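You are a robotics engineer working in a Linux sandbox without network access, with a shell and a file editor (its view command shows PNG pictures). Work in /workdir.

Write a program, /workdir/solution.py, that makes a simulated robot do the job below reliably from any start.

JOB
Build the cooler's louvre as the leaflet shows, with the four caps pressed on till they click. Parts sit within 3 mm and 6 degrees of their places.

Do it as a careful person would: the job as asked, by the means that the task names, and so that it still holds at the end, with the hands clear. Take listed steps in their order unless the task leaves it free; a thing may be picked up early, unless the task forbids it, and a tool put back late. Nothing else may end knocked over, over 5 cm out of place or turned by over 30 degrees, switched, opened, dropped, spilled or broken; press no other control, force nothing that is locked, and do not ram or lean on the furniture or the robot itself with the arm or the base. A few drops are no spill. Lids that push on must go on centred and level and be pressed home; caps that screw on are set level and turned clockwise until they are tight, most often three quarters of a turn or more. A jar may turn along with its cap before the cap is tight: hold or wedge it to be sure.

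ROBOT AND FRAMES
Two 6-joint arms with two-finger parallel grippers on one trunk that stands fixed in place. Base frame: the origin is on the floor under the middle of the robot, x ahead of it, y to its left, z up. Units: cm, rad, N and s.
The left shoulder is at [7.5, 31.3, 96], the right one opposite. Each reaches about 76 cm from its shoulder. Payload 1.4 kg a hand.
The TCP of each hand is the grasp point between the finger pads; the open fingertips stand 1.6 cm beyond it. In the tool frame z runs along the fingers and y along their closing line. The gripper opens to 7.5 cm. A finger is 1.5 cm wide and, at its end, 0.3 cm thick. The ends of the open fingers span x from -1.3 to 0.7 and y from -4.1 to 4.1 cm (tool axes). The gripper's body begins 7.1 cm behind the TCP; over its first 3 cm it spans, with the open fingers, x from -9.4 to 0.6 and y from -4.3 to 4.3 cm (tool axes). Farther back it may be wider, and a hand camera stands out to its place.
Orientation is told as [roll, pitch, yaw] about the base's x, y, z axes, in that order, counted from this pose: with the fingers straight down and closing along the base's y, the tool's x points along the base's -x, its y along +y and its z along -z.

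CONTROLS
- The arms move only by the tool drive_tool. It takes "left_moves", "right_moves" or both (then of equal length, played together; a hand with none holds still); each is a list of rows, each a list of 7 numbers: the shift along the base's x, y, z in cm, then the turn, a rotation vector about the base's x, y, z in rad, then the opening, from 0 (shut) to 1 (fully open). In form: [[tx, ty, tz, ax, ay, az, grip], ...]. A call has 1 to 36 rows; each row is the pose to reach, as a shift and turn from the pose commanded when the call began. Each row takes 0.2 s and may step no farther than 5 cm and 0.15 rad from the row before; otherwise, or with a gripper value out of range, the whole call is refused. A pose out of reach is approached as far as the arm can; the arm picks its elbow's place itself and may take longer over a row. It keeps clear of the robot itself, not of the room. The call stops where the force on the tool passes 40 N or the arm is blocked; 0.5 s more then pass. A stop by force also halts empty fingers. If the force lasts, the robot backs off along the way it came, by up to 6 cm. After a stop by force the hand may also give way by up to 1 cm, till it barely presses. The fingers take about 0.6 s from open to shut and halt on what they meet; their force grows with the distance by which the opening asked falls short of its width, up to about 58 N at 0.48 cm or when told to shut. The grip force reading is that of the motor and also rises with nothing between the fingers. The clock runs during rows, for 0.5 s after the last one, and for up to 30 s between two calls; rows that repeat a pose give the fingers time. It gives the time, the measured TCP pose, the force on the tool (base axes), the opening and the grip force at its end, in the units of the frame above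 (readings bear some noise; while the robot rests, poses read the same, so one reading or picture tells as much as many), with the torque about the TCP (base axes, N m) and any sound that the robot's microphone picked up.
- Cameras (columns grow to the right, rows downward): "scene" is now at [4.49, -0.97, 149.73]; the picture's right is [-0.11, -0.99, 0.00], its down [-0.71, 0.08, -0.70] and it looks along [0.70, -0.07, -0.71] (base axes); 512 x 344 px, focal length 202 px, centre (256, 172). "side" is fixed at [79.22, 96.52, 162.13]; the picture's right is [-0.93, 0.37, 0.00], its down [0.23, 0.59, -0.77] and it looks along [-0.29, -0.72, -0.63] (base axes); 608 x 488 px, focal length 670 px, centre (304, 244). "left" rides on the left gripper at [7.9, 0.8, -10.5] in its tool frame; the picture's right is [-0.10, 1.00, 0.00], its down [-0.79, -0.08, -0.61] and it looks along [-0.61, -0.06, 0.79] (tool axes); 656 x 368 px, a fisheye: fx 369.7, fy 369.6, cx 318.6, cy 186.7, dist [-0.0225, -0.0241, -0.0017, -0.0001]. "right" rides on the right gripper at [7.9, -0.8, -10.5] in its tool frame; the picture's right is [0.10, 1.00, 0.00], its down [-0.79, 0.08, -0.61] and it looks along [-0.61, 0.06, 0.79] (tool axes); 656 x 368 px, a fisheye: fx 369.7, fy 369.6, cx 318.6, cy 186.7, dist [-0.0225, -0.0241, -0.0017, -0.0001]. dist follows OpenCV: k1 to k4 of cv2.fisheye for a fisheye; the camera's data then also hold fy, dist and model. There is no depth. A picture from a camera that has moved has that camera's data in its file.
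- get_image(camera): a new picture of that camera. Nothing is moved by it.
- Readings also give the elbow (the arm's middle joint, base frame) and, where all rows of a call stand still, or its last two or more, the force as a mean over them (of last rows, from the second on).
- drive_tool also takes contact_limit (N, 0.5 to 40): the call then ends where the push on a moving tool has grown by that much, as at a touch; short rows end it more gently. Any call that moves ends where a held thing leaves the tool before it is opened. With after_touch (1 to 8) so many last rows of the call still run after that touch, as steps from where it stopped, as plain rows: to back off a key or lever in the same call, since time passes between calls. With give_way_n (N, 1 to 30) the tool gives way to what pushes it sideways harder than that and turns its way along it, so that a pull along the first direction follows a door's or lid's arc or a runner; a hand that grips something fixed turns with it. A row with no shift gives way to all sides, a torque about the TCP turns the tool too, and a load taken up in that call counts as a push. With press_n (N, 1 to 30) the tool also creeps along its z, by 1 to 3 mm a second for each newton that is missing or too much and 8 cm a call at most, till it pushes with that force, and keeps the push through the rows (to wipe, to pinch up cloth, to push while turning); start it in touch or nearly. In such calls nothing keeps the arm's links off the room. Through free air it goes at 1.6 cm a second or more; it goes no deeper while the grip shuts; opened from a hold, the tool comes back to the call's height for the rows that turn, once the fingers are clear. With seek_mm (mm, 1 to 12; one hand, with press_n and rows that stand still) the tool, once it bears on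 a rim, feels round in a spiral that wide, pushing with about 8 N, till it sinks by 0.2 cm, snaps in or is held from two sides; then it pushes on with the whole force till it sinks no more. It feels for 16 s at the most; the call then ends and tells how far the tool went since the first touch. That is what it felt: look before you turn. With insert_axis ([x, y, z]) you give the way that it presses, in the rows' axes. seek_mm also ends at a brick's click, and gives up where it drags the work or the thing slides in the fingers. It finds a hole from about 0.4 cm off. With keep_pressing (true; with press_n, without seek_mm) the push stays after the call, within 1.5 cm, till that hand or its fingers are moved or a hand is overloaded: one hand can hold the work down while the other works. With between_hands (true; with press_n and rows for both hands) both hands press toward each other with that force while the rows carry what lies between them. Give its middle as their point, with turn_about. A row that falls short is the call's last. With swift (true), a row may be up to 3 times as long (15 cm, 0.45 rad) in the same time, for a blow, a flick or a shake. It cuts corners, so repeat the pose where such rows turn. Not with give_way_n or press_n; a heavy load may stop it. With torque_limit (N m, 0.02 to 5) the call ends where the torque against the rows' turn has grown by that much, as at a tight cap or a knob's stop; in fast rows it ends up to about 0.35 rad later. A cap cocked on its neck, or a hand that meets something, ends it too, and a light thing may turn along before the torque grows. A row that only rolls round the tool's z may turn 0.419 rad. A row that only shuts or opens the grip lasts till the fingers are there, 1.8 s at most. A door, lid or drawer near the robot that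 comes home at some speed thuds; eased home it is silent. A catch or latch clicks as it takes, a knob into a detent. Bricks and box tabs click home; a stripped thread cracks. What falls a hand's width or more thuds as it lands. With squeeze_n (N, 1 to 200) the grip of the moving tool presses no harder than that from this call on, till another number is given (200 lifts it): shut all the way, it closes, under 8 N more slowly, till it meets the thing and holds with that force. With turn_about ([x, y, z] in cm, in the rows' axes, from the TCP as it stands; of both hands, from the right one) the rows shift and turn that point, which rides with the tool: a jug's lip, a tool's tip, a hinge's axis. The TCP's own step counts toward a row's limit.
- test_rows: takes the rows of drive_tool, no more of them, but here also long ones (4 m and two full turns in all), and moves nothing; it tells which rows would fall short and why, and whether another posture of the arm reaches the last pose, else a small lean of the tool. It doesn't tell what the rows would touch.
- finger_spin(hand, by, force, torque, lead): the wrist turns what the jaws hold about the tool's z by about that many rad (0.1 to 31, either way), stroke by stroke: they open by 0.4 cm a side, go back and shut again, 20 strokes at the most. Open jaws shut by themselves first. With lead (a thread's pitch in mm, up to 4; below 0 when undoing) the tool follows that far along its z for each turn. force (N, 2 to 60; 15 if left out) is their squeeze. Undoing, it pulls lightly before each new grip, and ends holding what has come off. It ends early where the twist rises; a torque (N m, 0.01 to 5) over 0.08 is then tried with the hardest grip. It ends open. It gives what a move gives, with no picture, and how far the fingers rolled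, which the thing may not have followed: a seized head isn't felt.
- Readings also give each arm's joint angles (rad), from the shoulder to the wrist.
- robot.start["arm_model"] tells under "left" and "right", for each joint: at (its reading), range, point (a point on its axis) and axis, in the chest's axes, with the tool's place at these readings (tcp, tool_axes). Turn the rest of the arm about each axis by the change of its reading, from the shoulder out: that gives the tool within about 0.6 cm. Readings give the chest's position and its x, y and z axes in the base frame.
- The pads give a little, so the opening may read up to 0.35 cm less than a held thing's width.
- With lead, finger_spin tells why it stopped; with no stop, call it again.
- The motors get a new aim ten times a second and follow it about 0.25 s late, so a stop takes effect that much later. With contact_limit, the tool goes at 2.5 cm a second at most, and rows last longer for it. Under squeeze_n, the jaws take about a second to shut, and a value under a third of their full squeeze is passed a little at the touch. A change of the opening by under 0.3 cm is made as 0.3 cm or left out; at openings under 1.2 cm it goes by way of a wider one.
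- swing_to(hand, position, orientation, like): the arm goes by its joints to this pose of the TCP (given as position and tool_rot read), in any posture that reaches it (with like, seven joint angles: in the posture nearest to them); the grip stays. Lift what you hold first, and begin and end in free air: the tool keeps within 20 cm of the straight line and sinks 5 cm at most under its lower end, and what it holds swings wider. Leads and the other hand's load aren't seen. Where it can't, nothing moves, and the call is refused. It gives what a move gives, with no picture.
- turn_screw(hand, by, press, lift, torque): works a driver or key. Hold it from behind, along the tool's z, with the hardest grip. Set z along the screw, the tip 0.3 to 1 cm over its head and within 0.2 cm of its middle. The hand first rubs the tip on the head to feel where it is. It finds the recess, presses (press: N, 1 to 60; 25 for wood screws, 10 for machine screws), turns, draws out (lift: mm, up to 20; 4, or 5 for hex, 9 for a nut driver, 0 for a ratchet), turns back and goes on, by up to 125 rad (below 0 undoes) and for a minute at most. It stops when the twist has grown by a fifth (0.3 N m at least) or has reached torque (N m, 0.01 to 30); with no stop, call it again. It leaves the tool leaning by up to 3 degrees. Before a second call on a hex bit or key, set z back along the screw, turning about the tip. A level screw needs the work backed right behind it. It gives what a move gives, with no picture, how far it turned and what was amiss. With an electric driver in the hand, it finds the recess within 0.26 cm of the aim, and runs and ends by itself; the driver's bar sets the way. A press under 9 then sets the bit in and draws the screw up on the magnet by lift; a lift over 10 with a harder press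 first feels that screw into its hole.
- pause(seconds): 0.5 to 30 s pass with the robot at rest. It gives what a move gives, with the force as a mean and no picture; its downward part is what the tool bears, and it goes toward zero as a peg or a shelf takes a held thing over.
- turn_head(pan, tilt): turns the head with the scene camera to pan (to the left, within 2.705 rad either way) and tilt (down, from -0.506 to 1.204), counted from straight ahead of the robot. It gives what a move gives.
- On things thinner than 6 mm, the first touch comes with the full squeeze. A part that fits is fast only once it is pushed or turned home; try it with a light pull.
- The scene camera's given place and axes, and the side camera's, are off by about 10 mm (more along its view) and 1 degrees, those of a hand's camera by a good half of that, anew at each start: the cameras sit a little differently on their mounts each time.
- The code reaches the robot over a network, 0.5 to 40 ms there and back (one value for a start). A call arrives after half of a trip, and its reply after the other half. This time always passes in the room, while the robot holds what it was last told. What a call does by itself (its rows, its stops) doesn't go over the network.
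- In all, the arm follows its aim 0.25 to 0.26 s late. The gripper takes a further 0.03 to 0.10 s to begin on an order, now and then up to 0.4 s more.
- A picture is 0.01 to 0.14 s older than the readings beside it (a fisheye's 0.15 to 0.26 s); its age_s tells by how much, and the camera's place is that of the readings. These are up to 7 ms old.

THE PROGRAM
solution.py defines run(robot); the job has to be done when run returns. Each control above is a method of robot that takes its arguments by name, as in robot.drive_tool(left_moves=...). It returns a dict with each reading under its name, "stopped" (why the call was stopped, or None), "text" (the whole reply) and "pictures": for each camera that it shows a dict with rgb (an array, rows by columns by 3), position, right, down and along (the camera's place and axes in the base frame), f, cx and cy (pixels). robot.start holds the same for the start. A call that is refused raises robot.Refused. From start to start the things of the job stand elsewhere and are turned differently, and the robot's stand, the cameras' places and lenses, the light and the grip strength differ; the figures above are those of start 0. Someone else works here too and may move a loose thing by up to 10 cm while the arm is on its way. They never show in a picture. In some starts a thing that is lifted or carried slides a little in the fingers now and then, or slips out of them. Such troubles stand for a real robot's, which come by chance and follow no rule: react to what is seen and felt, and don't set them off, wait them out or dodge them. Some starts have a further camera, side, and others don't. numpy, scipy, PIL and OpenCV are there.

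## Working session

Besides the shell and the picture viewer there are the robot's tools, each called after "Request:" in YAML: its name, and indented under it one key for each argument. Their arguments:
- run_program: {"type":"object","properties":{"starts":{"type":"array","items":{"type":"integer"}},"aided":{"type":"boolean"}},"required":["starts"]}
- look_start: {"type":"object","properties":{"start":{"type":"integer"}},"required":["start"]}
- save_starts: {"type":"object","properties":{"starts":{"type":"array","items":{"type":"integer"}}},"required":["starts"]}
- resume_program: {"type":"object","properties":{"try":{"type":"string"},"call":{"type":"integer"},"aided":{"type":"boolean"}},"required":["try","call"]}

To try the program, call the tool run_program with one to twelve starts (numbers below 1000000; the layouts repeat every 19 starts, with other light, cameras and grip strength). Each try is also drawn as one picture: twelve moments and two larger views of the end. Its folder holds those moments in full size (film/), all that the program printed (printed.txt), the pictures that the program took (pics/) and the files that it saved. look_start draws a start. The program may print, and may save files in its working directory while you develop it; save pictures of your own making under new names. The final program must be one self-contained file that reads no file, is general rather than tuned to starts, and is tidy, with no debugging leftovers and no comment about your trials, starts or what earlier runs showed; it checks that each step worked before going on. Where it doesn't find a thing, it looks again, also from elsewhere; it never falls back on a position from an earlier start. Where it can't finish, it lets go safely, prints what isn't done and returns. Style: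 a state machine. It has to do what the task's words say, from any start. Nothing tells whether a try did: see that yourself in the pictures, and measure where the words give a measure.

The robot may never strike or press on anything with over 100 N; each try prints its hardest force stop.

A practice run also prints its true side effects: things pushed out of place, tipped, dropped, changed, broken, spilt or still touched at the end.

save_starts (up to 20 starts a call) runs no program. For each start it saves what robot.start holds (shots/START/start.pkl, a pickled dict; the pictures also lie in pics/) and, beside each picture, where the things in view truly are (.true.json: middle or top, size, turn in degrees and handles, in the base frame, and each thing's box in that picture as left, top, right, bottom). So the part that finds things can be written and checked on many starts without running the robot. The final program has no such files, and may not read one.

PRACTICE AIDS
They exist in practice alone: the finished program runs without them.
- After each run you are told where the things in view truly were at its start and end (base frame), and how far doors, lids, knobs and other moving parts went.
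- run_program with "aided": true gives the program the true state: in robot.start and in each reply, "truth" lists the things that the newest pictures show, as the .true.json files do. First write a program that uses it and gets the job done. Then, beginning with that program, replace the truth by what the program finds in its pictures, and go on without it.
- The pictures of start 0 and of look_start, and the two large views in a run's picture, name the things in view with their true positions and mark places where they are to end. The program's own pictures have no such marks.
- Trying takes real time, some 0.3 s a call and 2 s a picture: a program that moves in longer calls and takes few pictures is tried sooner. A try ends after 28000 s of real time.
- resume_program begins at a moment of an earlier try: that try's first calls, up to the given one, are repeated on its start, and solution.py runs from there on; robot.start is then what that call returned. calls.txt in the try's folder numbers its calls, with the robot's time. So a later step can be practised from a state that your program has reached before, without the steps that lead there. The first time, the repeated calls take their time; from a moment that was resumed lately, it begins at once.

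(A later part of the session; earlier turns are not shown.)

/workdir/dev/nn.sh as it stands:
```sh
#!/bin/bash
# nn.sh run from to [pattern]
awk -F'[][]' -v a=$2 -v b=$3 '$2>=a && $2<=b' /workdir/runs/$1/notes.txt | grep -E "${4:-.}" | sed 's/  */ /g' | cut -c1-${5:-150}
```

Request:
run_program:
  starts: [11,12,13,14,15,16,7,3]

```text
start 11: the program ran to its end; ended at 1978 s after 605 calls; force stops 0; side effects: none; picture: runs/036_start11/film.png
truly, at the start (base frame, cm): vane middle [50.5, 43.1, 76.0], turned -84.0 degrees; vane middle [50.8, 40.3, 76.0], turned -84.0 degrees; vane middle [51.1, 37.6, 76.0], turned -84.0 degrees; vane middle [51.4, 34.8, 76.0], turned -84.0 degrees; vane middle [51.7, 32.0, 76.0], turned -84.0 degrees; vane middle [52.0, 29.2, 76.0], turned -84.0 degrees; vane middle [52.3, 26.4, 76.0], turned -84.0 degrees; vane middle [52.6, 23.6, 76.0], turned -84.0 degrees; link bar middle [46.2, -25.8, 75.8], turned 99.0 degrees; keeper strip middle [56.2, -34.1, 75.4], turned -85.0 degrees; keeper strip middle [61.6, -33.6, 75.4], turned -85.0 degrees; press cap middle [42.7, 3.4, 74.5], turned 2.0 degrees; press cap middle [62.5, -15.7, 74.5], turned -48.0 degrees; press cap middle [69.8, -31.1, 74.5], turned -112.0 degrees; vane stand middle [51.5, 33.4, 74.4], turned -84.0 degrees; strip rest middle [58.9, -33.9, 74.3], turned -85.0 degrees
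truly, at the end (base frame, cm): vane middle [50.5, 43.1, 76.0], turned -84.0 degrees; vane middle [50.8, 40.3, 76.0], turned -84.0 degrees; vane middle [51.1, 37.6, 76.0], turned -84.0 degrees; vane middle [51.4, 34.8, 76.0], turned -84.0 degrees; vane middle [51.7, 32.0, 76.0], turned -84.0 degrees; vane middle [52.0, 29.2, 76.0], turned -84.0 degrees; vane middle [52.3, 26.4, 76.0], turned -84.0 degrees; vane middle [52.6, 23.6, 76.0], turned -84.0 degrees; link bar middle [46.1, -25.8, 75.8], turned 99.0 degrees; keeper strip middle [48.7, 1.0, 78.8], turned 96.0 degrees; keeper strip middle [63.6, 2.5, 78.8], turned -84.0 degrees; press cap middle [45.4, 3.3, 74.5], turned 11.0 degrees; press cap middle [62.5, -15.7, 74.5], turned -48.0 degrees; press cap middle [69.8, -31.1, 74.5], turned -112.0 degrees; press cap middle [72.4, -5.1, 74.5], turned -78.0 degrees; vane stand middle [51.5, 33.4, 74.4], turned -84.0 degrees
The louvre is built.

start 12: the program ran to its end; ended at 1143 s after 346 calls; force stops 0; side effects: none; picture: runs/036_start12/film.png
truly, at the start (base frame, cm): vane middle [55.5, 42.6, 76.7], turned -93.0 degrees; vane middle [55.4, 39.8, 76.7], turned -93.0 degrees; vane middle [55.2, 37.0, 76.7], turned -93.0 degrees; vane middle [55.1, 34.2, 76.7], turned -93.0 degrees; vane middle [54.9, 31.4, 76.7], turned -93.0 degrees; vane middle [54.8, 28.6, 76.7], turned -93.0 degrees; vane middle [54.6, 25.8, 76.7], turned -93.0 degrees; vane middle [54.5, 23.0, 76.7], turned -93.0 degrees; link bar middle [40.3, -37.8, 76.5], turned -94.0 degrees; keeper strip middle [46.8, -37.3, 76.1], turned -105.0 degrees; keeper strip middle [52.1, -38.7, 76.1], turned -105.0 degrees; press cap middle [68.5, -19.9, 75.2],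 turned -128.0 degrees; press cap middle [47.9, -20.3, 75.2], turned 39.0 degrees; press cap middle [60.3, -51.7, 75.2], turned 154.0 degrees; strip rest middle [49.5, -38.0, 75.0], turned -105.0 degrees; vane stand middle [55.0, 32.8, 75.2], turned -93.0 degrees
truly, at the end (base frame, cm): vane middle [55.5, 42.6, 76.7], turned -93.0 degrees; vane middle [55.4, 39.8, 76.7], turned -93.0 degrees; vane middle [55.2, 37.0, 76.7], turned -93.0 degrees; vane middle [55.1, 34.2, 76.7], turned -93.0 degrees; vane middle [54.9, 31.4, 76.7], turned -93.0 degrees; vane middle [54.8, 28.6, 76.7], turned -93.0 degrees; vane middle [54.6, 25.8, 76.7], turned -93.0 degrees; vane middle [54.5, 23.0, 76.7], turned -93.0 degrees; link bar middle [40.4, -37.8, 76.5], turned 86.0 degrees; keeper strip middle [61.7, -2.4, 79.5], turned -94.0 degrees; keeper strip middle [46.9, -1.2, 79.5], turned -94.0 degrees; press cap middle [68.5, -19.9, 75.2], turned -128.0 degrees; press cap middle [47.8, -20.0, 75.2], turned 37.0 degrees; press cap middle [65.3, -15.0, 75.2], turned -144.0 degrees; press cap middle [60.3, -51.7, 75.2], turned 154.0 degrees; strip rest middle [49.5, -38.0, 75.0], turned -105.0 degrees
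The louvre is built.

start 13: the program ran to its end; ended at 994 s after 295 calls; force stops 0; side effects: none; picture: runs/036_start13/film.png
truly, at the start (base frame, cm): vane middle [55.4, 45.0, 76.3], turned -85.0 degrees; vane middle [55.6, 42.2, 76.3], turned -85.0 degrees; vane middle [55.9, 39.5, 76.3], turned -85.0 degrees; vane middle [56.2, 36.7, 76.3], turned -85.0 degrees; vane middle [56.4, 33.9, 76.3], turned -85.0 degrees; vane middle [56.7, 31.1, 76.3], turned -85.0 degrees; vane middle [57.0, 28.3, 76.3], turned -85.0 degrees; vane middle [57.2, 25.5, 76.3], turned -85.0 degrees; link bar middle [43.2, -38.6, 76.1], turned -78.0 degrees; keeper strip middle [52.2, -27.0, 75.7], turned -93.0 degrees; keeper strip middle [57.5, -27.3, 75.7], turned -93.0 degrees; press cap middle [38.6, -0.1, 74.8], turned -5.0 degrees; press cap middle [38.9, -8.3, 74.8], turned 101.0 degrees; press cap middle [60.9, -42.6, 74.8], turned -101.0 degrees; strip rest middle [54.8, -27.1, 74.6], turned -93.0 degrees
truly, at the end (base frame, cm): vane middle [55.4, 45.0, 76.3], turned -85.0 degrees; vane middle [55.6, 42.2, 76.3], turned -85.0 degrees; vane middle [55.9, 39.5, 76.3], turned -85.0 degrees; vane middle [56.2, 36.7, 76.3], turned -85.0 degrees; vane middle [56.4, 33.9, 76.3], turned -85.0 degrees; vane middle [56.7, 31.1, 76.3], turned -85.0 degrees; vane middle [57.0, 28.3, 76.3], turned -85.0 degrees; vane middle [57.2, 25.5, 76.3], turned -85.0 degrees; link bar middle [43.1, -38.7, 76.1], turned -76.0 degrees; keeper strip middle [47.6, 4.6, 79.1], turned -88.0 degrees; keeper strip middle [62.5, 5.1, 79.1], turned -88.0 degrees; press cap middle [38.6, -0.1, 74.8], turned -5.0 degrees; press cap middle [71.2, 3.5, 74.8], turned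 32.0 degrees; press cap middle [38.9, -8.3, 74.8], turned 101.0 degrees; press cap middle [60.9, -42.6, 74.8], turned -101.0 degrees; vane stand middle [56.3, 35.3, 74.7], turned -85.0 degrees
The louvre is built.

start 14: the program ran to its end; ended at 2175 s after 679 calls; force stops 0; side effects: none; picture: runs/036_start14/film.png
truly, at the start (base frame, cm): vane middle [43.4, 44.7, 75.9], turned -76.0 degrees; vane middle [44.1, 42.0, 75.9], turned -76.0 degrees; vane middle [44.8, 39.3, 75.9], turned -76.0 degrees; vane middle [45.4, 36.6, 75.9], turned -76.0 degrees; vane middle [46.1, 33.8, 75.9], turned -76.0 degrees; vane middle [46.8, 31.1, 75.9], turned -76.0 degrees; vane middle [47.4, 28.4, 75.9], turned -76.0 degrees; vane middle [48.1, 25.7, 75.9], turned -76.0 degrees; link bar middle [38.4, 9.3, 75.7], turned -76.0 degrees; keeper strip middle [51.2, -29.2, 75.3], turned -89.0 degrees; keeper strip middle [56.6, -29.1, 75.3], turned -89.0 degrees; press cap middle [62.3, -18.7, 74.4], turned 15.0 degrees; press cap middle [39.7, -11.4, 74.4], turned -5.0 degrees; press cap middle [45.1, -34.1, 74.4], turned 157.0 degrees; press cap middle [71.2, -43.0, 74.4], turned -34.0 degrees; vane stand middle [45.8, 35.2, 74.3], turned -76.0 degrees
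truly, at the end (base frame, cm): vane middle [43.4, 44.7, 75.9], turned -76.0 degrees; vane middle [44.1, 42.0, 75.9], turned -76.0 degrees; vane middle [44.8, 39.3, 75.9], turned -76.0 degrees; vane middle [45.4, 36.6, 75.9], turned -76.0 degrees; vane middle [46.1, 33.8, 75.9], turned -76.0 degrees; vane middle [46.8, 31.1, 75.9], turned -76.0 degrees; vane middle [47.4, 28.4, 75.9], turned -76.0 degrees; vane middle [48.1, 25.7, 75.9], turned -76.0 degrees; link bar middle [41.7, 10.1, 74.5], turned -83.0 degrees; keeper strip middle [45.5, 3.0, 78.7], turned 89.0 degrees; keeper strip middle [60.4, 2.8, 78.7], turned -91.0 degrees; press cap middle [62.3, -18.7, 74.4], turned 15.0 degrees; press cap middle [39.7, -11.4, 74.4], turned -5.0 degrees; press cap middle [45.1, -34.1, 74.4], turned 157.0 degrees; press cap middle [71.2, -43.0, 74.4], turned -34.0 degrees; strip rest middle [53.9, -29.2, 74.2], turned -89.0 degrees
The louvre is built.

start 15: the program ran to its end; ended at 740 s after 217 calls; force stops 0; side effects: none; picture: runs/036_start15/film.png
truly, at the start (base frame, cm): vane middle [53.5, 38.6, 77.2], turned -82.0 degrees; vane middle [53.9, 35.9, 77.2], turned -82.0 degrees; vane middle [54.3, 33.1, 77.2], turned -82.0 degrees; vane middle [54.7, 30.3, 77.2], turned -82.0 degrees; vane middle [55.1, 27.6, 77.2], turned -82.0 degrees; vane middle [55.5, 24.8, 77.2], turned -82.0 degrees; vane middle [55.9, 22.0, 77.2], turned -82.0 degrees; vane middle [56.3, 19.2, 77.2], turned -82.0 degrees; link bar middle [40.4, -26.7, 77.0], turned 76.0 degrees; keeper strip middle [46.3, -33.3, 76.6], turned -92.0 degrees; keeper strip middle [51.7, -33.5, 76.6], turned -92.0 degrees; press cap middle [69.1, -18.6, 75.7], turned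 96.0 degrees; press cap middle [40.9, -3.8, 75.7], turned 171.0 degrees; press cap middle [61.8, -21.6, 75.7], turned 53.0 degrees; press cap middle [67.4, -34.6, 75.7], turned -93.0 degrees; strip rest middle [49.0, -33.4, 75.5], turned -92.0 degrees
truly, at the end (base frame, cm): vane middle [53.5, 38.6, 77.2], turned -82.0 degrees; vane middle [53.9, 35.9, 77.2], turned -82.0 degrees; vane middle [54.3, 33.1, 77.2], turned -82.0 degrees; vane middle [54.7, 30.3, 77.2], turned -82.0 degrees; vane middle [55.1, 27.6, 77.2], turned -82.0 degrees; vane middle [55.5, 24.8, 77.2], turned -82.0 degrees; vane middle [55.9, 22.0, 77.2], turned -82.0 degrees; vane middle [56.3, 19.2, 77.2], turned -82.0 degrees; link bar middle [40.2, -26.7, 77.0], turned 77.0 degrees; keeper strip middle [48.7, -1.1, 80.0], turned -92.0 degrees; keeper strip middle [63.6, -1.8, 80.0], turned -93.0 degrees; press cap middle [69.1, -18.6, 75.7], turned 96.0 degrees; press cap middle [40.9, -3.8, 75.7], turned 171.0 degrees; press cap middle [61.8, -21.6, 75.7], turned 53.0 degrees; press cap middle [67.4, -34.6, 75.7], turned -93.0 degrees; strip rest middle [49.0, -33.4, 75.5], turned -92.0 degrees
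The louvre is built.

start 16: the program ran to its end; ended at 1864 s after 574 calls; force stops 1, the hardest at 40 N; side effects: none; picture: runs/036_start16/film.png
truly, at the start (base frame, cm): vane middle [56.1, 38.4, 77.1], turned -113.0 degrees; vane middle [55.0, 35.8, 77.1], turned -113.0 degrees; vane middle [53.9, 33.2, 77.1], turned -113.0 degrees; vane middle [52.8, 30.6, 77.1], turned -113.0 degrees; vane middle [51.7, 28.1, 77.1], turned -113.0 degrees; vane middle [50.6, 25.5, 77.1], turned -113.0 degrees; vane middle [49.5, 22.9, 77.1], turned -113.0 degrees; vane middle [48.4, 20.3, 77.1], turned -113.0 degrees; link bar middle [39.0, -29.7, 76.9], turned 86.0 degrees; keeper strip middle [52.9, -37.4, 76.5], turned -82.0 degrees; keeper strip middle [58.3, -36.7, 76.5], turned -82.0 degrees; press cap middle [69.7, -36.0, 75.6], turned -88.0 degrees; press cap middle [68.6, -30.8, 75.6], turned 46.0 degrees; press cap middle [45.6, -22.3, 75.6], turned 172.0 degrees; press cap middle [72.7, -19.8, 75.6], turned -109.0 degrees; strip rest middle [55.6, -37.1, 75.4], turned -82.0 degrees
truly, at the end (base frame, cm): vane middle [56.1, 38.4, 77.1], turned -113.0 degrees; vane middle [55.0, 35.8, 77.1], turned -113.0 degrees; vane middle [53.9, 33.2, 77.1], turned -113.0 degrees; vane middle [52.8, 30.6, 77.1], turned -113.0 degrees; vane middle [51.7, 28.1, 77.1], turned -113.0 degrees; vane middle [50.6, 25.5, 77.1], turned -113.0 degrees; vane middle [49.5, 22.9, 77.1], turned -113.0 degrees; vane middle [48.4, 20.3, 77.1], turned -113.0 degrees; link bar middle [39.0, -29.8, 76.9], turned -95.0 degrees; keeper strip middle [62.9, -5.0, 79.9], turned -93.0 degrees; keeper strip middle [38.5, -9.9, 75.5], turned -93.0 degrees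; press cap middle [69.7, -36.0, 75.6], turned -88.0 degrees; press cap middle [68.6, -30.8, 75.6], turned 46.0 degrees; press cap middle [45.6, -22.3, 75.6], turned 172.0 degrees; press cap middle [72.7, -19.8, 75.6], turned -109.0 degrees; strip rest middle [55.6, -37.1, 75.4], turned -82.0 degrees
Not done: 1 x keeper strip

start 7: the program ran to its end; ended at 926 s after 297 calls; force stops 0; side effects: none; picture: runs/036_start7/film.png
truly, at the start (base frame, cm): vane middle [56.8, 39.5, 77.3], turned -98.0 degrees; vane middle [56.4, 36.7, 77.3], turned -98.0 degrees; vane middle [56.0, 34.0, 77.3], turned -98.0 degrees; vane middle [55.6, 31.2, 77.3], turned -98.0 degrees; vane middle [55.2, 28.4, 77.3], turned -98.0 degrees; vane middle [54.8, 25.6, 77.3], turned -98.0 degrees; vane middle [54.4, 22.9, 77.3], turned -98.0 degrees; vane middle [54.0, 20.1, 77.3], turned -98.0 degrees; link bar middle [41.2, -32.6, 77.1], turned -97.0 degrees; keeper strip middle [49.8, -36.6, 76.7], turned -71.0 degrees; keeper strip middle [54.9, -34.8, 76.7], turned -71.0 degrees; press cap middle [68.9, -35.5, 75.8], turned -121.0 degrees; press cap middle [61.3, -51.8, 75.8], turned 52.0 degrees; press cap middle [78.4, -43.4, 75.8], turned -166.0 degrees; strip rest middle [52.3, -35.7, 75.6], turned -71.0 degrees; vane stand middle [55.4, 29.8, 75.7], turned -98.0 degrees
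truly, at the end (base frame, cm): vane middle [56.8, 39.5, 77.3], turned -98.0 degrees; vane middle [56.4, 36.7, 77.3], turned -98.0 degrees; vane middle [56.0, 34.0, 77.3], turned -98.0 degrees; vane middle [55.6, 31.2, 77.3], turned -98.0 degrees; vane middle [55.2, 28.4, 77.3], turned -98.0 degrees; vane middle [54.8, 25.6, 77.3], turned -98.0 degrees; vane middle [54.4, 22.9, 77.3], turned -98.0 degrees; vane middle [53.9, 19.9, 77.2], turned -98.0 degrees; link bar middle [41.4, -32.6, 77.1], turned -96.0 degrees; keeper strip middle [50.0, -2.5, 80.1], turned 88.0 degrees; keeper strip middle [64.9, -3.0, 80.1], turned -92.0 degrees; press cap middle [68.9, -35.5, 75.8], turned -121.0 degrees; press cap middle [61.3, -51.8, 75.8], turned 52.0 degrees; strip rest middle [52.3, -35.7, 75.6], turned -71.0 degrees; vane stand middle [55.4, 29.8, 75.7], turned -98.0 degrees
The louvre is built.

start 3: the program ran to its end; ended at 1702 s after 519 calls; force stops 0; side effects: none; picture: runs/036_start3/film.png
truly, at the start (base frame, cm): vane middle [58.4, 26.7, 76.4], turned -127.0 degrees; vane middle [56.8, 24.4, 76.4], turned -127.0 degrees; vane middle [55.1, 22.2, 76.4], turned -127.0 degrees; vane middle [53.4, 19.9, 76.4], turned -127.0 degrees; vane middle [51.8, 17.7, 76.4], turned -127.0 degrees; vane middle [50.1, 15.4, 76.4], turned -127.0 degrees; vane middle [48.4, 13.2, 76.4], turned -127.0 degrees; vane middle [46.8, 10.9, 76.4], turned -127.0 degrees; link bar middle [40.6, -56.8, 76.2], turned 70.0 degrees; keeper strip middle [51.1, -47.7, 75.8], turned -104.0 degrees; keeper strip middle [56.3, -49.0, 75.8], turned -104.0 degrees; press cap middle [45.7, -36.4, 74.9], turned -20.0 degrees; press cap middle [40.4, -13.2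, 74.9], turned 58.0 degrees; press cap middle [36.2, -43.5, 74.9], turned -163.0 degrees; press cap middle [64.0, -39.3, 74.9], turned 88.0 degrees; strip rest middle [53.7, -48.4, 74.7], turned -104.0 degrees
truly, at the end (base frame, cm): vane middle [58.4, 26.9, 76.4], turned -126.0 degrees; vane middle [56.7, 24.6, 76.4], turned -126.0 degrees; vane middle [55.0, 22.4, 76.4], turned -126.0 degrees; vane middle [53.4, 20.1, 76.4], turned -126.0 degrees; vane middle [51.7, 17.8, 76.4], turned -126.0 degrees; vane middle [50.1, 15.9, 76.3], turned -126.0 degrees; vane middle [48.3, 13.2, 76.3], turned -126.0 degrees; vane middle [46.8, 11.0, 76.4], turned -126.0 degrees; link bar middle [40.7, -56.7, 76.2], turned -110.0 degrees; keeper strip middle [62.4, -17.5, 79.2], turned -97.0 degrees; keeper strip middle [42.2, -29.7, 74.8], turned 92.0 degrees; press cap middle [45.7, -36.4, 74.9], turned -20.0 degrees; press cap middle [40.4, -13.2, 74.9], turned 58.0 degrees; press cap middle [36.2, -43.5, 74.9], turned -163.0 degrees; press cap middle [68.9, -40.5, 74.9], turned 70.0 degrees; strip rest middle [53.7, -48.4, 74.7], turned -104.0 degrees
Not done: 1 x keeper strip
```

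```bash
cd /workdir && for s in 11 14 16 3; do echo "== $s"; dev/nn.sh 036_start$s 0 999 "DROP|MOVE|TROUBLE|FALLEN|force on" 105 | sed 's/keeper strip/K/; s/link bar/L/; s/TROUBLE the/!/; s/\.\([0-9]\)[0-9]/.\1/g' | grep -v "slipped"; done
```

```text
== 11
[18] MOVE L right 0.6 lean 0 tilt 35.0 [ 43.1 -25.1] [54.5 1.6] True
[29] DROP L [ 53.2 -10.1 83.8] 0.0
[51] FALLEN L [ 45.7 -20. 73.2] [-0. -1. -0.0] 0.8
[51] MOVE L right 10.8 lean 0 tilt -70.0 [ 45.7 -20. ] [ 38.9 -18. ] False
[76] MOVE L left 5.0 lean 0 tilt -40.0 [ 38.8 -18.1 ] [37.9 20. ] False
[101] MOVE L right 1.3 lean 0 tilt 45.0 [37.9 20.0] [ 43.1 -25.1] True
[148] MOVE K right 5.3 lean 35 tilt -8.1 [ 52.5 -34.0] [62.0 1.9] True
[162] DROP K [ 57.2 -27.8 81.8] 0.0
[186] FALLEN K [ 62.1 -30.0 73.2] [0. 1. 0.0] 0.9
[186] MOVE K right 11.2 lean 24 tilt -0.0 [ 62.1 -30.0] [36.7 8. ] False
[212] MOVE K left 4.7 lean 35 tilt 16.2 [36.5 8.7] [62.0 1.9] True
[216] ! K does not show under the hand
[218] MOVE K left 4.9 lean 35 tilt 8.1 [36.5 8.7] [62.0 1.9] True
[224] ! K is not where it was
[248] FALLEN K [36.8 8.2 73.2] [0. 1. 0.0] 0.9
[248] MOVE K left 1.6 lean 0 tilt -0.0 [36.8 8.2] [ 38.2 -12. ] False
[277] MOVE K left 4.8 lean 35 tilt 8.1 [ 39.0 -12.0] [62.0 1.9] True
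[281] ! K does not show under the hand
[283] MOVE K left 5.0 lean 35 tilt 16.2 [ 39.0 -12.0] [62.0 1.9] True
[286] ! K is not where it was
[308] FALLEN K [ 38.7 -12.0 73.2] [0. 1. 0.0] 0.9
[308] MOVE K right 1.8 lean 0 tilt -0.0 [ 38.7 -12.0] [36.7 8. ] False
[339] MOVE K left 5.0 lean 35 tilt 8.1 [37.9 8.1] [62.0 1.9] True
[343] ! K does not show under the hand
[345] MOVE K left 5.1 lean 35 tilt 16.2 [37.9 8.1] [62.0 1.9] True
[351] ! K is not where it was
[375] FALLEN K [37.2 8.2 73.2] [0. 1. 0.0] 0.9
[375] MOVE K left 1.7 lean 0 tilt -0.0 [37.2 8.2] [ 38.2 -12. ] False
[401] ! K is not where it was put
[423] FALLEN K [ 38.5 -12.0 73.2] [-0. 1. 0.0] 0.9
[423] MOVE K right 1.8 lean 0 tilt -0.0 [ 38.5 -12.0] [36.7 8. ] False
[450] MOVE K left 5.1 lean 35 tilt 16.2 [37.9 8.5 ] [62.0 1.9] True
[461] ! fingers missed the K
[463] MOVE K left 5.3 lean 35 tilt 8.1 [37. 8.9] [62.0 1.9] True
[497] ! fingers missed the K
[499] MOVE K right 5.4 lean 35 tilt -8.1 [ 57.9 -33.8] [62.0 1.9] True
[534] MOVE K left 1.2 lean 0 tilt 20.0 [39.4 8.1] [47.0 1.3] True
[549] DROP K [44.3 4.0 83.0] 0.0
[573] FALLEN K [39.7 8.1 73.5] [ 0. 0. -1.] 0.8
[573] MOVE K left 2.5 lean 0 tilt 20.0 [39.7 8.1] [47.0 1.3] True
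== 14
[18] MOVE L left 0.3 lean 0 tilt 25.0 [38.3 9.1] [52.8 2.7] True
[30] DROP L [38.0 9.3 76.9] 0.0
[50] MOVE L right 1.3 lean 0 tilt 40.0 [40.4 9.8] [38.3 9.1] True
[59] ! fingers missed the L
[61] MOVE L right 0.3 lean 0 tilt 25.0 [40.1 10.2] [38.3 9.1] True
[71] ! fingers missed the L
[73] MOVE L left 0.3 lean 0 tilt 25.0 [40.1 9.7] [38.3 9.1] True
[87] ! fingers missed the L
[89] MOVE L right 0.5 lean 0 tilt 20.0 [40.2 9.8] [38.3 9.1] True
[100] ! fingers missed the L
[102] MOVE L right 0.5 lean 0 tilt 30.0 [40.2 9.7] [38.3 9.1] True
[113] ! fingers missed the L
[115] MOVE L left 0.5 lean 0 tilt 20.0 [40.2 9.8] [38.3 9.1] True
[130] ! fingers missed the L
[132] MOVE L left 0.6 lean 0 tilt 30.0 [40.0 9.8] [38.3 9.1] True
[148] ! fingers missed the L
[150] MOVE L left 0.7 lean 0 tilt 15.0 [40.2 9.8] [38.3 9.1] True
[168] ! fingers missed the L
[170] MOVE L right 0.7 lean 0 tilt 35.0 [40.5 9.8] [38.3 9.1] True
[176] ! L is not where it was
[196] MOVE L right 1.1 lean 0 tilt 35.0 [40.5 9.8] [38.3 9.1] True
[208] ! fingers missed the L
[210] MOVE L left 0.8 lean 0 tilt 35.0 [39.9 9.8] [38.3 9.1] True
[227] ! fingers missed the L
[229] MOVE L left 0.9 lean 0 tilt 10.0 [40.1 9.7] [38.3 9.1] True
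[245] ! fingers missed the L
[247] MOVE L left 1.0 lean 0 tilt 5.0 [40.2 9.8] [38.3 9.1] True
[264] ! fingers missed the L
[266] MOVE L left 1.1 lean 0 tilt 40.0 [40.4 9.8] [38.3 9.1] True
[279] ! fingers missed the L
[281] MOVE L right 1.2 lean 0 tilt 45.0 [41.2 9.9] [38.3 9.1] True
[298] ! fingers missed the L
[300] MOVE K right 4.9 lean -35 tilt 8.1 [ 51.4 -29.1] [60.3 2.7] True
[310] DROP K [ 57.0 -23.8 83.5 ] 0.0
[332] FALLEN K [ 52.7 -29.5 75.2] [0. 1. 0.0] 0.9
[332] MOVE K right 2.1 lean 0 tilt -0.0 [ 52.7 -29.5] [35.2 8. ] False
[362] MOVE K left 4.3 lean 35 tilt -0.0 [36.2 8.0] [60.3 2.7] True
[366] ! K does not show under the hand
[368] MOVE K right 4.3 lean -35 tilt 8.1 [36.2 8.0] [60.3 2.7] True
[371] ! K is not where it was
[395] FALLEN K [35.8 8.1 74.1] [0. 1. 0.0] 0.8
[395] MOVE K left 1.6 lean 0 tilt -0.0 [35.8 8.1] [ 35.2 -12. ] False
[423] MOVE K left 4.3 lean 35 tilt 8.1 [ 35.2 -12.4 ] [60.3 2.7] True
[426] ! K does not show under the hand
[428] MOVE K left 4.3 lean 35 tilt -0.0 [ 35.2 -12.4 ] [60.3 2.7] True
[431] ! K is not where it was
[453] FALLEN K [ 35.4 -11.9 74.1] [-0. 1. 0.0] 0.9
[453] MOVE K right 1.7 lean 0 tilt -0.0 [ 35.4 -11.9] [35.2 8. ] False
[477] MOVE K right 4.3 lean -35 tilt 8.1 [35.3 7.9] [60.3 2.7] True
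[480] ! K does not show under the hand
[482] MOVE K left 4.4 lean 35 tilt -0.0 [35.3 7.9] [60.3 2.7] True
[526] ! fingers missed the K
[528] MOVE K right 5.2 lean -35 tilt 8.1 [ 56.9 -29.0] [60.3 2.7] True
[604] MOVE K left 0.8 lean 0 tilt 10.0 [35.8 8. ] [45.3 2.8] True
[622] DROP K [43.9 3.5 85.3] 0.0
[646] FALLEN K [36.4 7.9 73.4] [ 0. -0.0 1. ] 0.8
[646] MOVE K left 2.2 lean 0 tilt 10.0 [36.4 7.9] [45.3 2.8] True
== 16
[18] MOVE L right 0.3 lean 0 tilt 30.0 [ 41.2 -29.9] [56.3 -4.0] True
[28] DROP L [ 44.3 -27.8 83.0] 0.0
[50] FALLEN L [ 37.7 -30.1 75.1] [-0. -1. -0.0] 0.8
[50] MOVE L right 12.7 lean 0 tilt -0.0 [ 37.7 -30.1] [ 40.4 -20. ] False
[77] MOVE L left 5.0 lean 0 tilt 60.0 [ 40.3 -19.9] [41.0 4. ] False
[103] MOVE L right 0.2 lean 0 tilt 25.0 [41.0 4.2] [ 41.2 -29.9] True
[131] MOVE K right 5.1 lean -35 tilt 8.1 [ 60.8 -35.8] [63.8 -4.0] True
[140] DROP K [ 60.8 -35.7 79.0] 0.0
[164] FALLEN K [ 61.1 -35.7 76.1] [0. 1. 0.0] 0.9
[164] MOVE K right 2.6 lean 0 tilt -0.0 [ 61.1 -35.7] [38.2 -2. ] False
[196] MOVE K right 4.3 lean -35 tilt 8.1 [38.8 -1.9] [63.8 -4.0] True
[200] ! K does not show under the hand
[202] MOVE K right 4.7 lean -35 tilt 16.2 [38.8 -1.9] [63.8 -4.0] True
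[208] ! K is not where it was
[232] FALLEN K [38.8 -1.9 75.1] [-0. 1. 0.] 0.9
[232] MOVE K left 1.6 lean 0 tilt -0.0 [38.8 -1.9] [ 38.2 -10. ] False
[260] MOVE K right 4.7 lean -35 tilt 16.2 [ 38.2 -10.0] [63.8 -4.0] True
[264] ! K does not show under the hand
[266] MOVE K right 4.7 lean -35 tilt 8.1 [ 38.2 -10.0] [63.8 -4.0] True
[287] STOP right stopped in row 1 (right hand): the force on the tool passed its limit at 40 N (the readi
[314] FALLEN K [ 38.8 -10.0 75.1] [ 0. 1. -0.0] 0.9
[314] MOVE K right 1.7 lean 0 tilt -0.0 [ 38.8 -10.0] [38.2 8. ] False
[340] MOVE K right 4.6 lean -35 tilt 8.1 [38.5 8.1] [63.8 -4.0] True
[343] ! K does not show under the hand
[345] MOVE K right 4.8 lean -35 tilt 8.1 [38.5 8.1] [63.8 -4.0] True
[363] ! fingers missed the K
[365] MOVE K right 5.0 lean -35 tilt -0.0 [38.4 7.2] [63.8 -4.0] True
[368] ! K is not where it was
[392] FALLEN K [39.6 8.2 75.1] [0. 1. 0.0] 0.9
[392] MOVE K left 1.7 lean 0 tilt -0.0 [39.6 8.2] [ 38.2 -10. ] False
[415] MOVE K right 4.9 lean -35 tilt -0.0 [ 38.2 -10.0] [63.8 -4.0] True
[419] ! K does not show under the hand
[421] MOVE K right 5.1 lean -35 tilt 16.2 [ 38.2 -10.0] [63.8 -4.0] True
[465] ! fingers can't get at the K
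[467] MOVE K right 5.4 lean 35 tilt -8.1 [ 55.4 -36.9] [63.8 -4.0] True
[495] MOVE K right 1.0 lean 0 tilt 10.0 [ 38.6 -10.1] [48.8 -3.9] True
[509] ! fingers missed the K
[511] MOVE K right 1.3 lean 0 tilt 20.0 [ 39.3 -10.3] [48.8 -3.9] True
[525] ! fingers missed the K
[527] MOVE K right 1.5 lean 0 tilt 10.0 [ 39.3 -10.3] [48.8 -3.9] True
[540] ! fingers missed the K
[542] MOVE K right 1.8 lean 0 tilt 20.0 [ 39.3 -10.4] [48.8 -3.9] True
[556] ! fingers missed the K
[558] MOVE K right 2.0 lean 0 tilt 30.0 [ 39.5 -10.1] [48.8 -3.9] True
[571] ! fingers missed the K
== 3
[18] MOVE L right 0.0 lean 0 tilt 25.0 [ 40.1 -57.1] [ 54.4 -16.6] True
[29] DROP L [ 54.4 -29.0 81.9] 0.0
[53] FALLEN L [ 49.9 -40.6 75.4] [-0.0 1. -0.0] 0.8
[53] MOVE L right 7.9 lean 0 tilt -50.0 [ 49.9 -40.6] [53. 2.0] False
[76] MOVE L right 1.3 lean 0 tilt 45.0 [53. 2.1] [ 40.1 -57.1] True
[108] MOVE K right 4.6 lean -35 tilt -0.0 [ 55.7 -49.2] [ 61.9 -17.5] True
[121] DROP K [ 60.6 -34.4 88.3] 0.0
[145] FALLEN K [ 60.3 -42.3 74.9] [0.0 1. 0.0] 0.9
[145] MOVE K right 7.0 lean -12 tilt -4.0 [ 60.3 -42.3] [56. 2.2] False
[175] MOVE K right 4.6 lean -35 tilt -0.0 [ 50.5 -47.8] [ 61.9 -17.5] True
[198] MOVE K right 2.5 lean 0 tilt 30.0 [56.3 2. ] [ 47.0 -15.7] True
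[213] ! fingers missed the K
[215] MOVE K right 2.9 lean 0 tilt 30.0 [54.5 3.4] [ 47.0 -15.7] True
[232] ! fingers missed the K
[234] MOVE K right 4.5 lean 0 tilt 30.0 [55.2 3.6] [ 47.0 -15.7] True
[249] ! fingers missed the K
[251] MOVE K right 6.5 lean 0 tilt 30.0 [55.7 3.7] [ 47.0 -15.7] True
[257] ! K is not where it was
[281] FALLEN K [55.8 4.2 74.6] [-0. -1. -0.0] 0.9
[281] MOVE K left 2.3 lean 0 tilt 0.0 [55.8 4.2] [60.5 35.7] False
[293] DROP K [59.6 20.0 84.6] 0.0
[317] FALLEN K [59.2 10.2 77.1] [ 0.1 0.9 -0.1] 0.7
[317] MOVE K left 2.5 lean 0 tilt 0.0 [59.2 10.2] [60.5 1.7] False
[347] MOVE K right 6.9 lean 0 tilt 30.0 [60.4 1.4] [ 47.0 -15.7] True
[358] ! fingers missed the K
[360] MOVE K right 5.6 lean 0 tilt 30.0 [59.4 1.2] [ 47.0 -15.7] True
[366] ! K is not where it was
[390] FALLEN K [60.4 1.5 74.6] [-0. -1. -0.0] 0.9
[390] MOVE K left 2.7 lean 0 tilt 0.0 [60.4 1.5] [ 39.7 -30. ] False
[422] MOVE K right 0.9 lean 0 tilt -0.0 [ 39.8 -29.8] [ 47.0 -15.7] True
[431] ! fingers missed the K
[433] MOVE K right 1.5 lean 0 tilt -0.0 [ 40.8 -28.9] [ 47.0 -15.7] True
[447] ! fingers missed the K
[449] MOVE K right 1.5 lean 0 tilt -0.0 [ 41.1 -29.9] [ 47.0 -15.7] True
[461] ! fingers missed the K
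[463] MOVE K right 1.9 lean 0 tilt -0.0 [ 41.2 -29.3] [ 47.0 -15.7] True
[475] ! fingers missed the K
[477] MOVE K right 1.9 lean 0 tilt 10.0 [ 41.2 -29.3] [ 47.0 -15.7] True
[489] ! fingers missed the K
[491] MOVE K right 2.2 lean 0 tilt 10.0 [ 41.4 -29.1] [ 47.0 -15.7] True
[503] ! fingers missed the K
[505] MOVE K right 2.3 lean 0 tilt -0.0 [ 41.4 -29.3] [ 47.0 -15.7] True
[516] ! fingers missed the K
```

```bash
cd /workdir && dev/nn.sh 036_start14 30 59 "fit|fallen|try|look" 150;  dev/nn.sh 036_start16 240 264 "look|IN|LEFT" 150; ls runs/036_start14/look005* runs/036_start16/look02[56]*
```

```text
[50] fallen link bar 0 [[40.51 9.9 74.5 1.7 -0.01]] [0.85]
[50] fallen link bar 90 [[40.3 9.94 74.9 1.72 -0. ]] [0.81]
[50] fallen link bar -90 [[40.22 9.83 75.39 4.85 -0.03]] [0.8]
[50] fit link bar [40.34 9.82 73.51] [-0.01 0.08 1. ] (np.float64(0.5647476086857502), np.int64(1207)) 0.82
[50] fit link bar [39.46 9.75 74.03] [0. 0.99 0.14] (np.float64(0.8312669841251352), np.int64(887)) 0.77
[50] fit link bar [39.44 9.75 74.08] [ 0. -0.99 0.15] (np.float64(0.8498812252419705), np.int64(829)) 0.77
[50] try link bar [40.4 10. 73.46] 1.00 [40.4 9.82 73.65] 0.59 829 0.86
[52] look r:F0.73/700 L0.00/0 t0.59/334 c0.67 x [ 0.24 -0.39 0.34 -0.44 -0.23 -0.16]
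[54] look r:F0.70/700 L0.00/0 t0.45/492 c0.75 x [ 0.03 -0. 0.04 0.41 0.77 0.11]
[55] look r:F0.72/700 L0.00/0 t0.41/481 c0.78 x [0.02 0. 0.04 0.15 0.71 0.16]
[244] look l:F0.82/616 L0.00/0 t0.97/172 r:F0.84/700 L0.57/210 t0.84/285 c0.90 x [-0.11 -0.4 0.21 0.06 0.14 -0.09 0.09 0.07 0.01]
[247] look l:F0.79/616 L0.12/8 t0.97/173 r:F0.85/700 L0.53/210 t0.85/289 c0.90 x [ 0.05 0.03 -0.01 0.02 -0.02 0.02 0.02 0.03 -0. ]
[252] look l:F0.77/601 L0.00/0 t0.97/172 r:F0.84/700 L0.54/210 t0.87/281 c0.95 x [ 0.03 -0.03 -0.05 0.01 -0.03 -0.03 -0.03 -0.12 0. ]
[252] IN [-0.08 -0.18 0.21 -0.01 0. -0. ] [0.1 1.1 0.1]
[256] look l:F0.80/624 L0.48/35 t0.27/482 r:F0.84/700 L0.41/210 t0.36/408 c0.97 x [ 0.17 0.03 0.14 0.14 0. -0.01 0.04 -0.32 -0.22]
[260] look l:F0.78/700 L0.60/210 t0.41/687 r:F0.82/596 L0.65/177 t0.65/698 c0.48 x [-0.1 0.37 -0.05 -0. -0.38 -0.3 0.08 -0.23 0.1 ]
[260] LEFT keeper strip [ 0.08 -0.23 0.1 -0. -0. 0.02]
[263] look r:F0.80/700 L0.00/0 t0.43/438 c1.00 x [ 0.1 0.31 0.21 -1.09 -0.35 -0.08]
[264] look r:F0.81/700 L0.00/0 t0.36/468 c0.85 x [ 0.12 0.33 0.28 -0.01 -0.11 -0.01]
runs/036_start14/look0052.jpg
runs/036_start14/look0054.jpg
runs/036_start14/look0055.jpg
runs/036_start16/look0252.jpg
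runs/036_start16/look0256.jpg
runs/036_start16/look0260.jpg
runs/036_start16/look0263.jpg
runs/036_start16/look0264.jpg
```

```bash
cd /workdir && python3 - <<'EOF'
import cv2,numpy as np
ims=[cv2.imread(f'runs/036_start16/look0{n}.jpg')[736:] for n in (252,256)]
cv2.imwrite('/tmp/m.png',cv2.resize(np.hstack(ims),None,fx=.55,fy=.55,interpolation=cv2.INTER_AREA))
EOF
```

```text
(no output)
```

View /tmp/m.png

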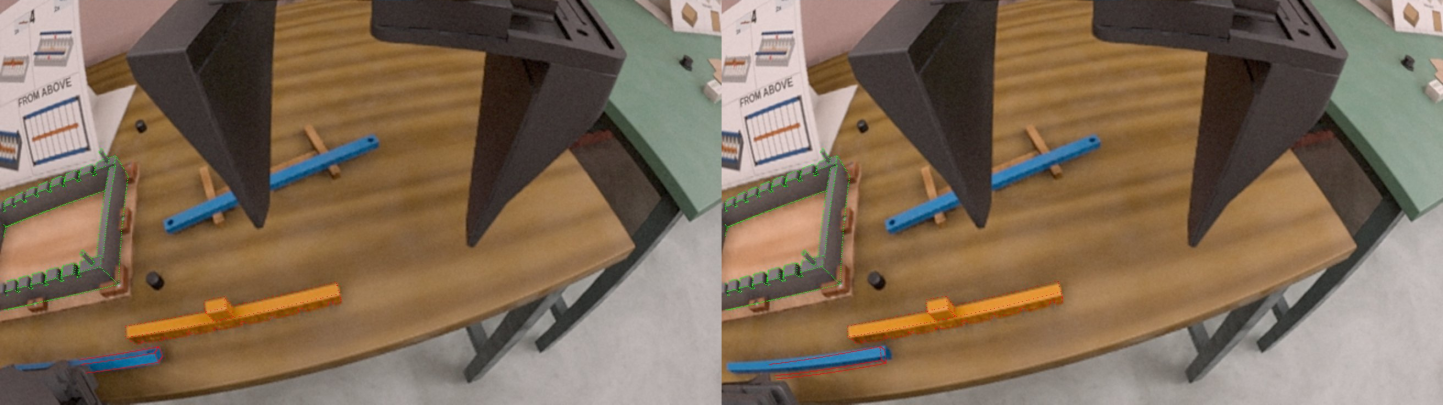

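```bash
cd /workdir; ls; wc -l src/*; cat build.py
```

```text
build.py
dev
keep
pics
runs
shots
solution.py
src
start0
summ.py
   101 src/a_geom.py
   102 src/b_shape.py
   105 src/c_view.py
   151 src/d_fit.py
    65 src/e_kin.py
   106 src/f_parts.py
   274 src/g_hand.py
   229 src/h_world.py
   286 src/i_find.py
   375 src/j_plan.py
    69 src/j_sweep.py
   319 src/k_skills.py
   334 src/l_job.py
  2516 total
import sys,glob
src=''.join(open(f).read() for f in sorted(glob.glob('/workdir/src/[a-z]_*.py')))
if len(sys.argv)==1: src=''.join(l for l in src.splitlines(True) if not l.rstrip().endswith('#D'))
for f in sys.argv[1:]: src+='\n'+(open(f).read() if f.endswith('.py') else f)
open('/workdir/solution.py','w').write(src.rstrip()+'\n')
compile(src,'solution.py','exec'); print(len(src.split('\n')),'lines')
```

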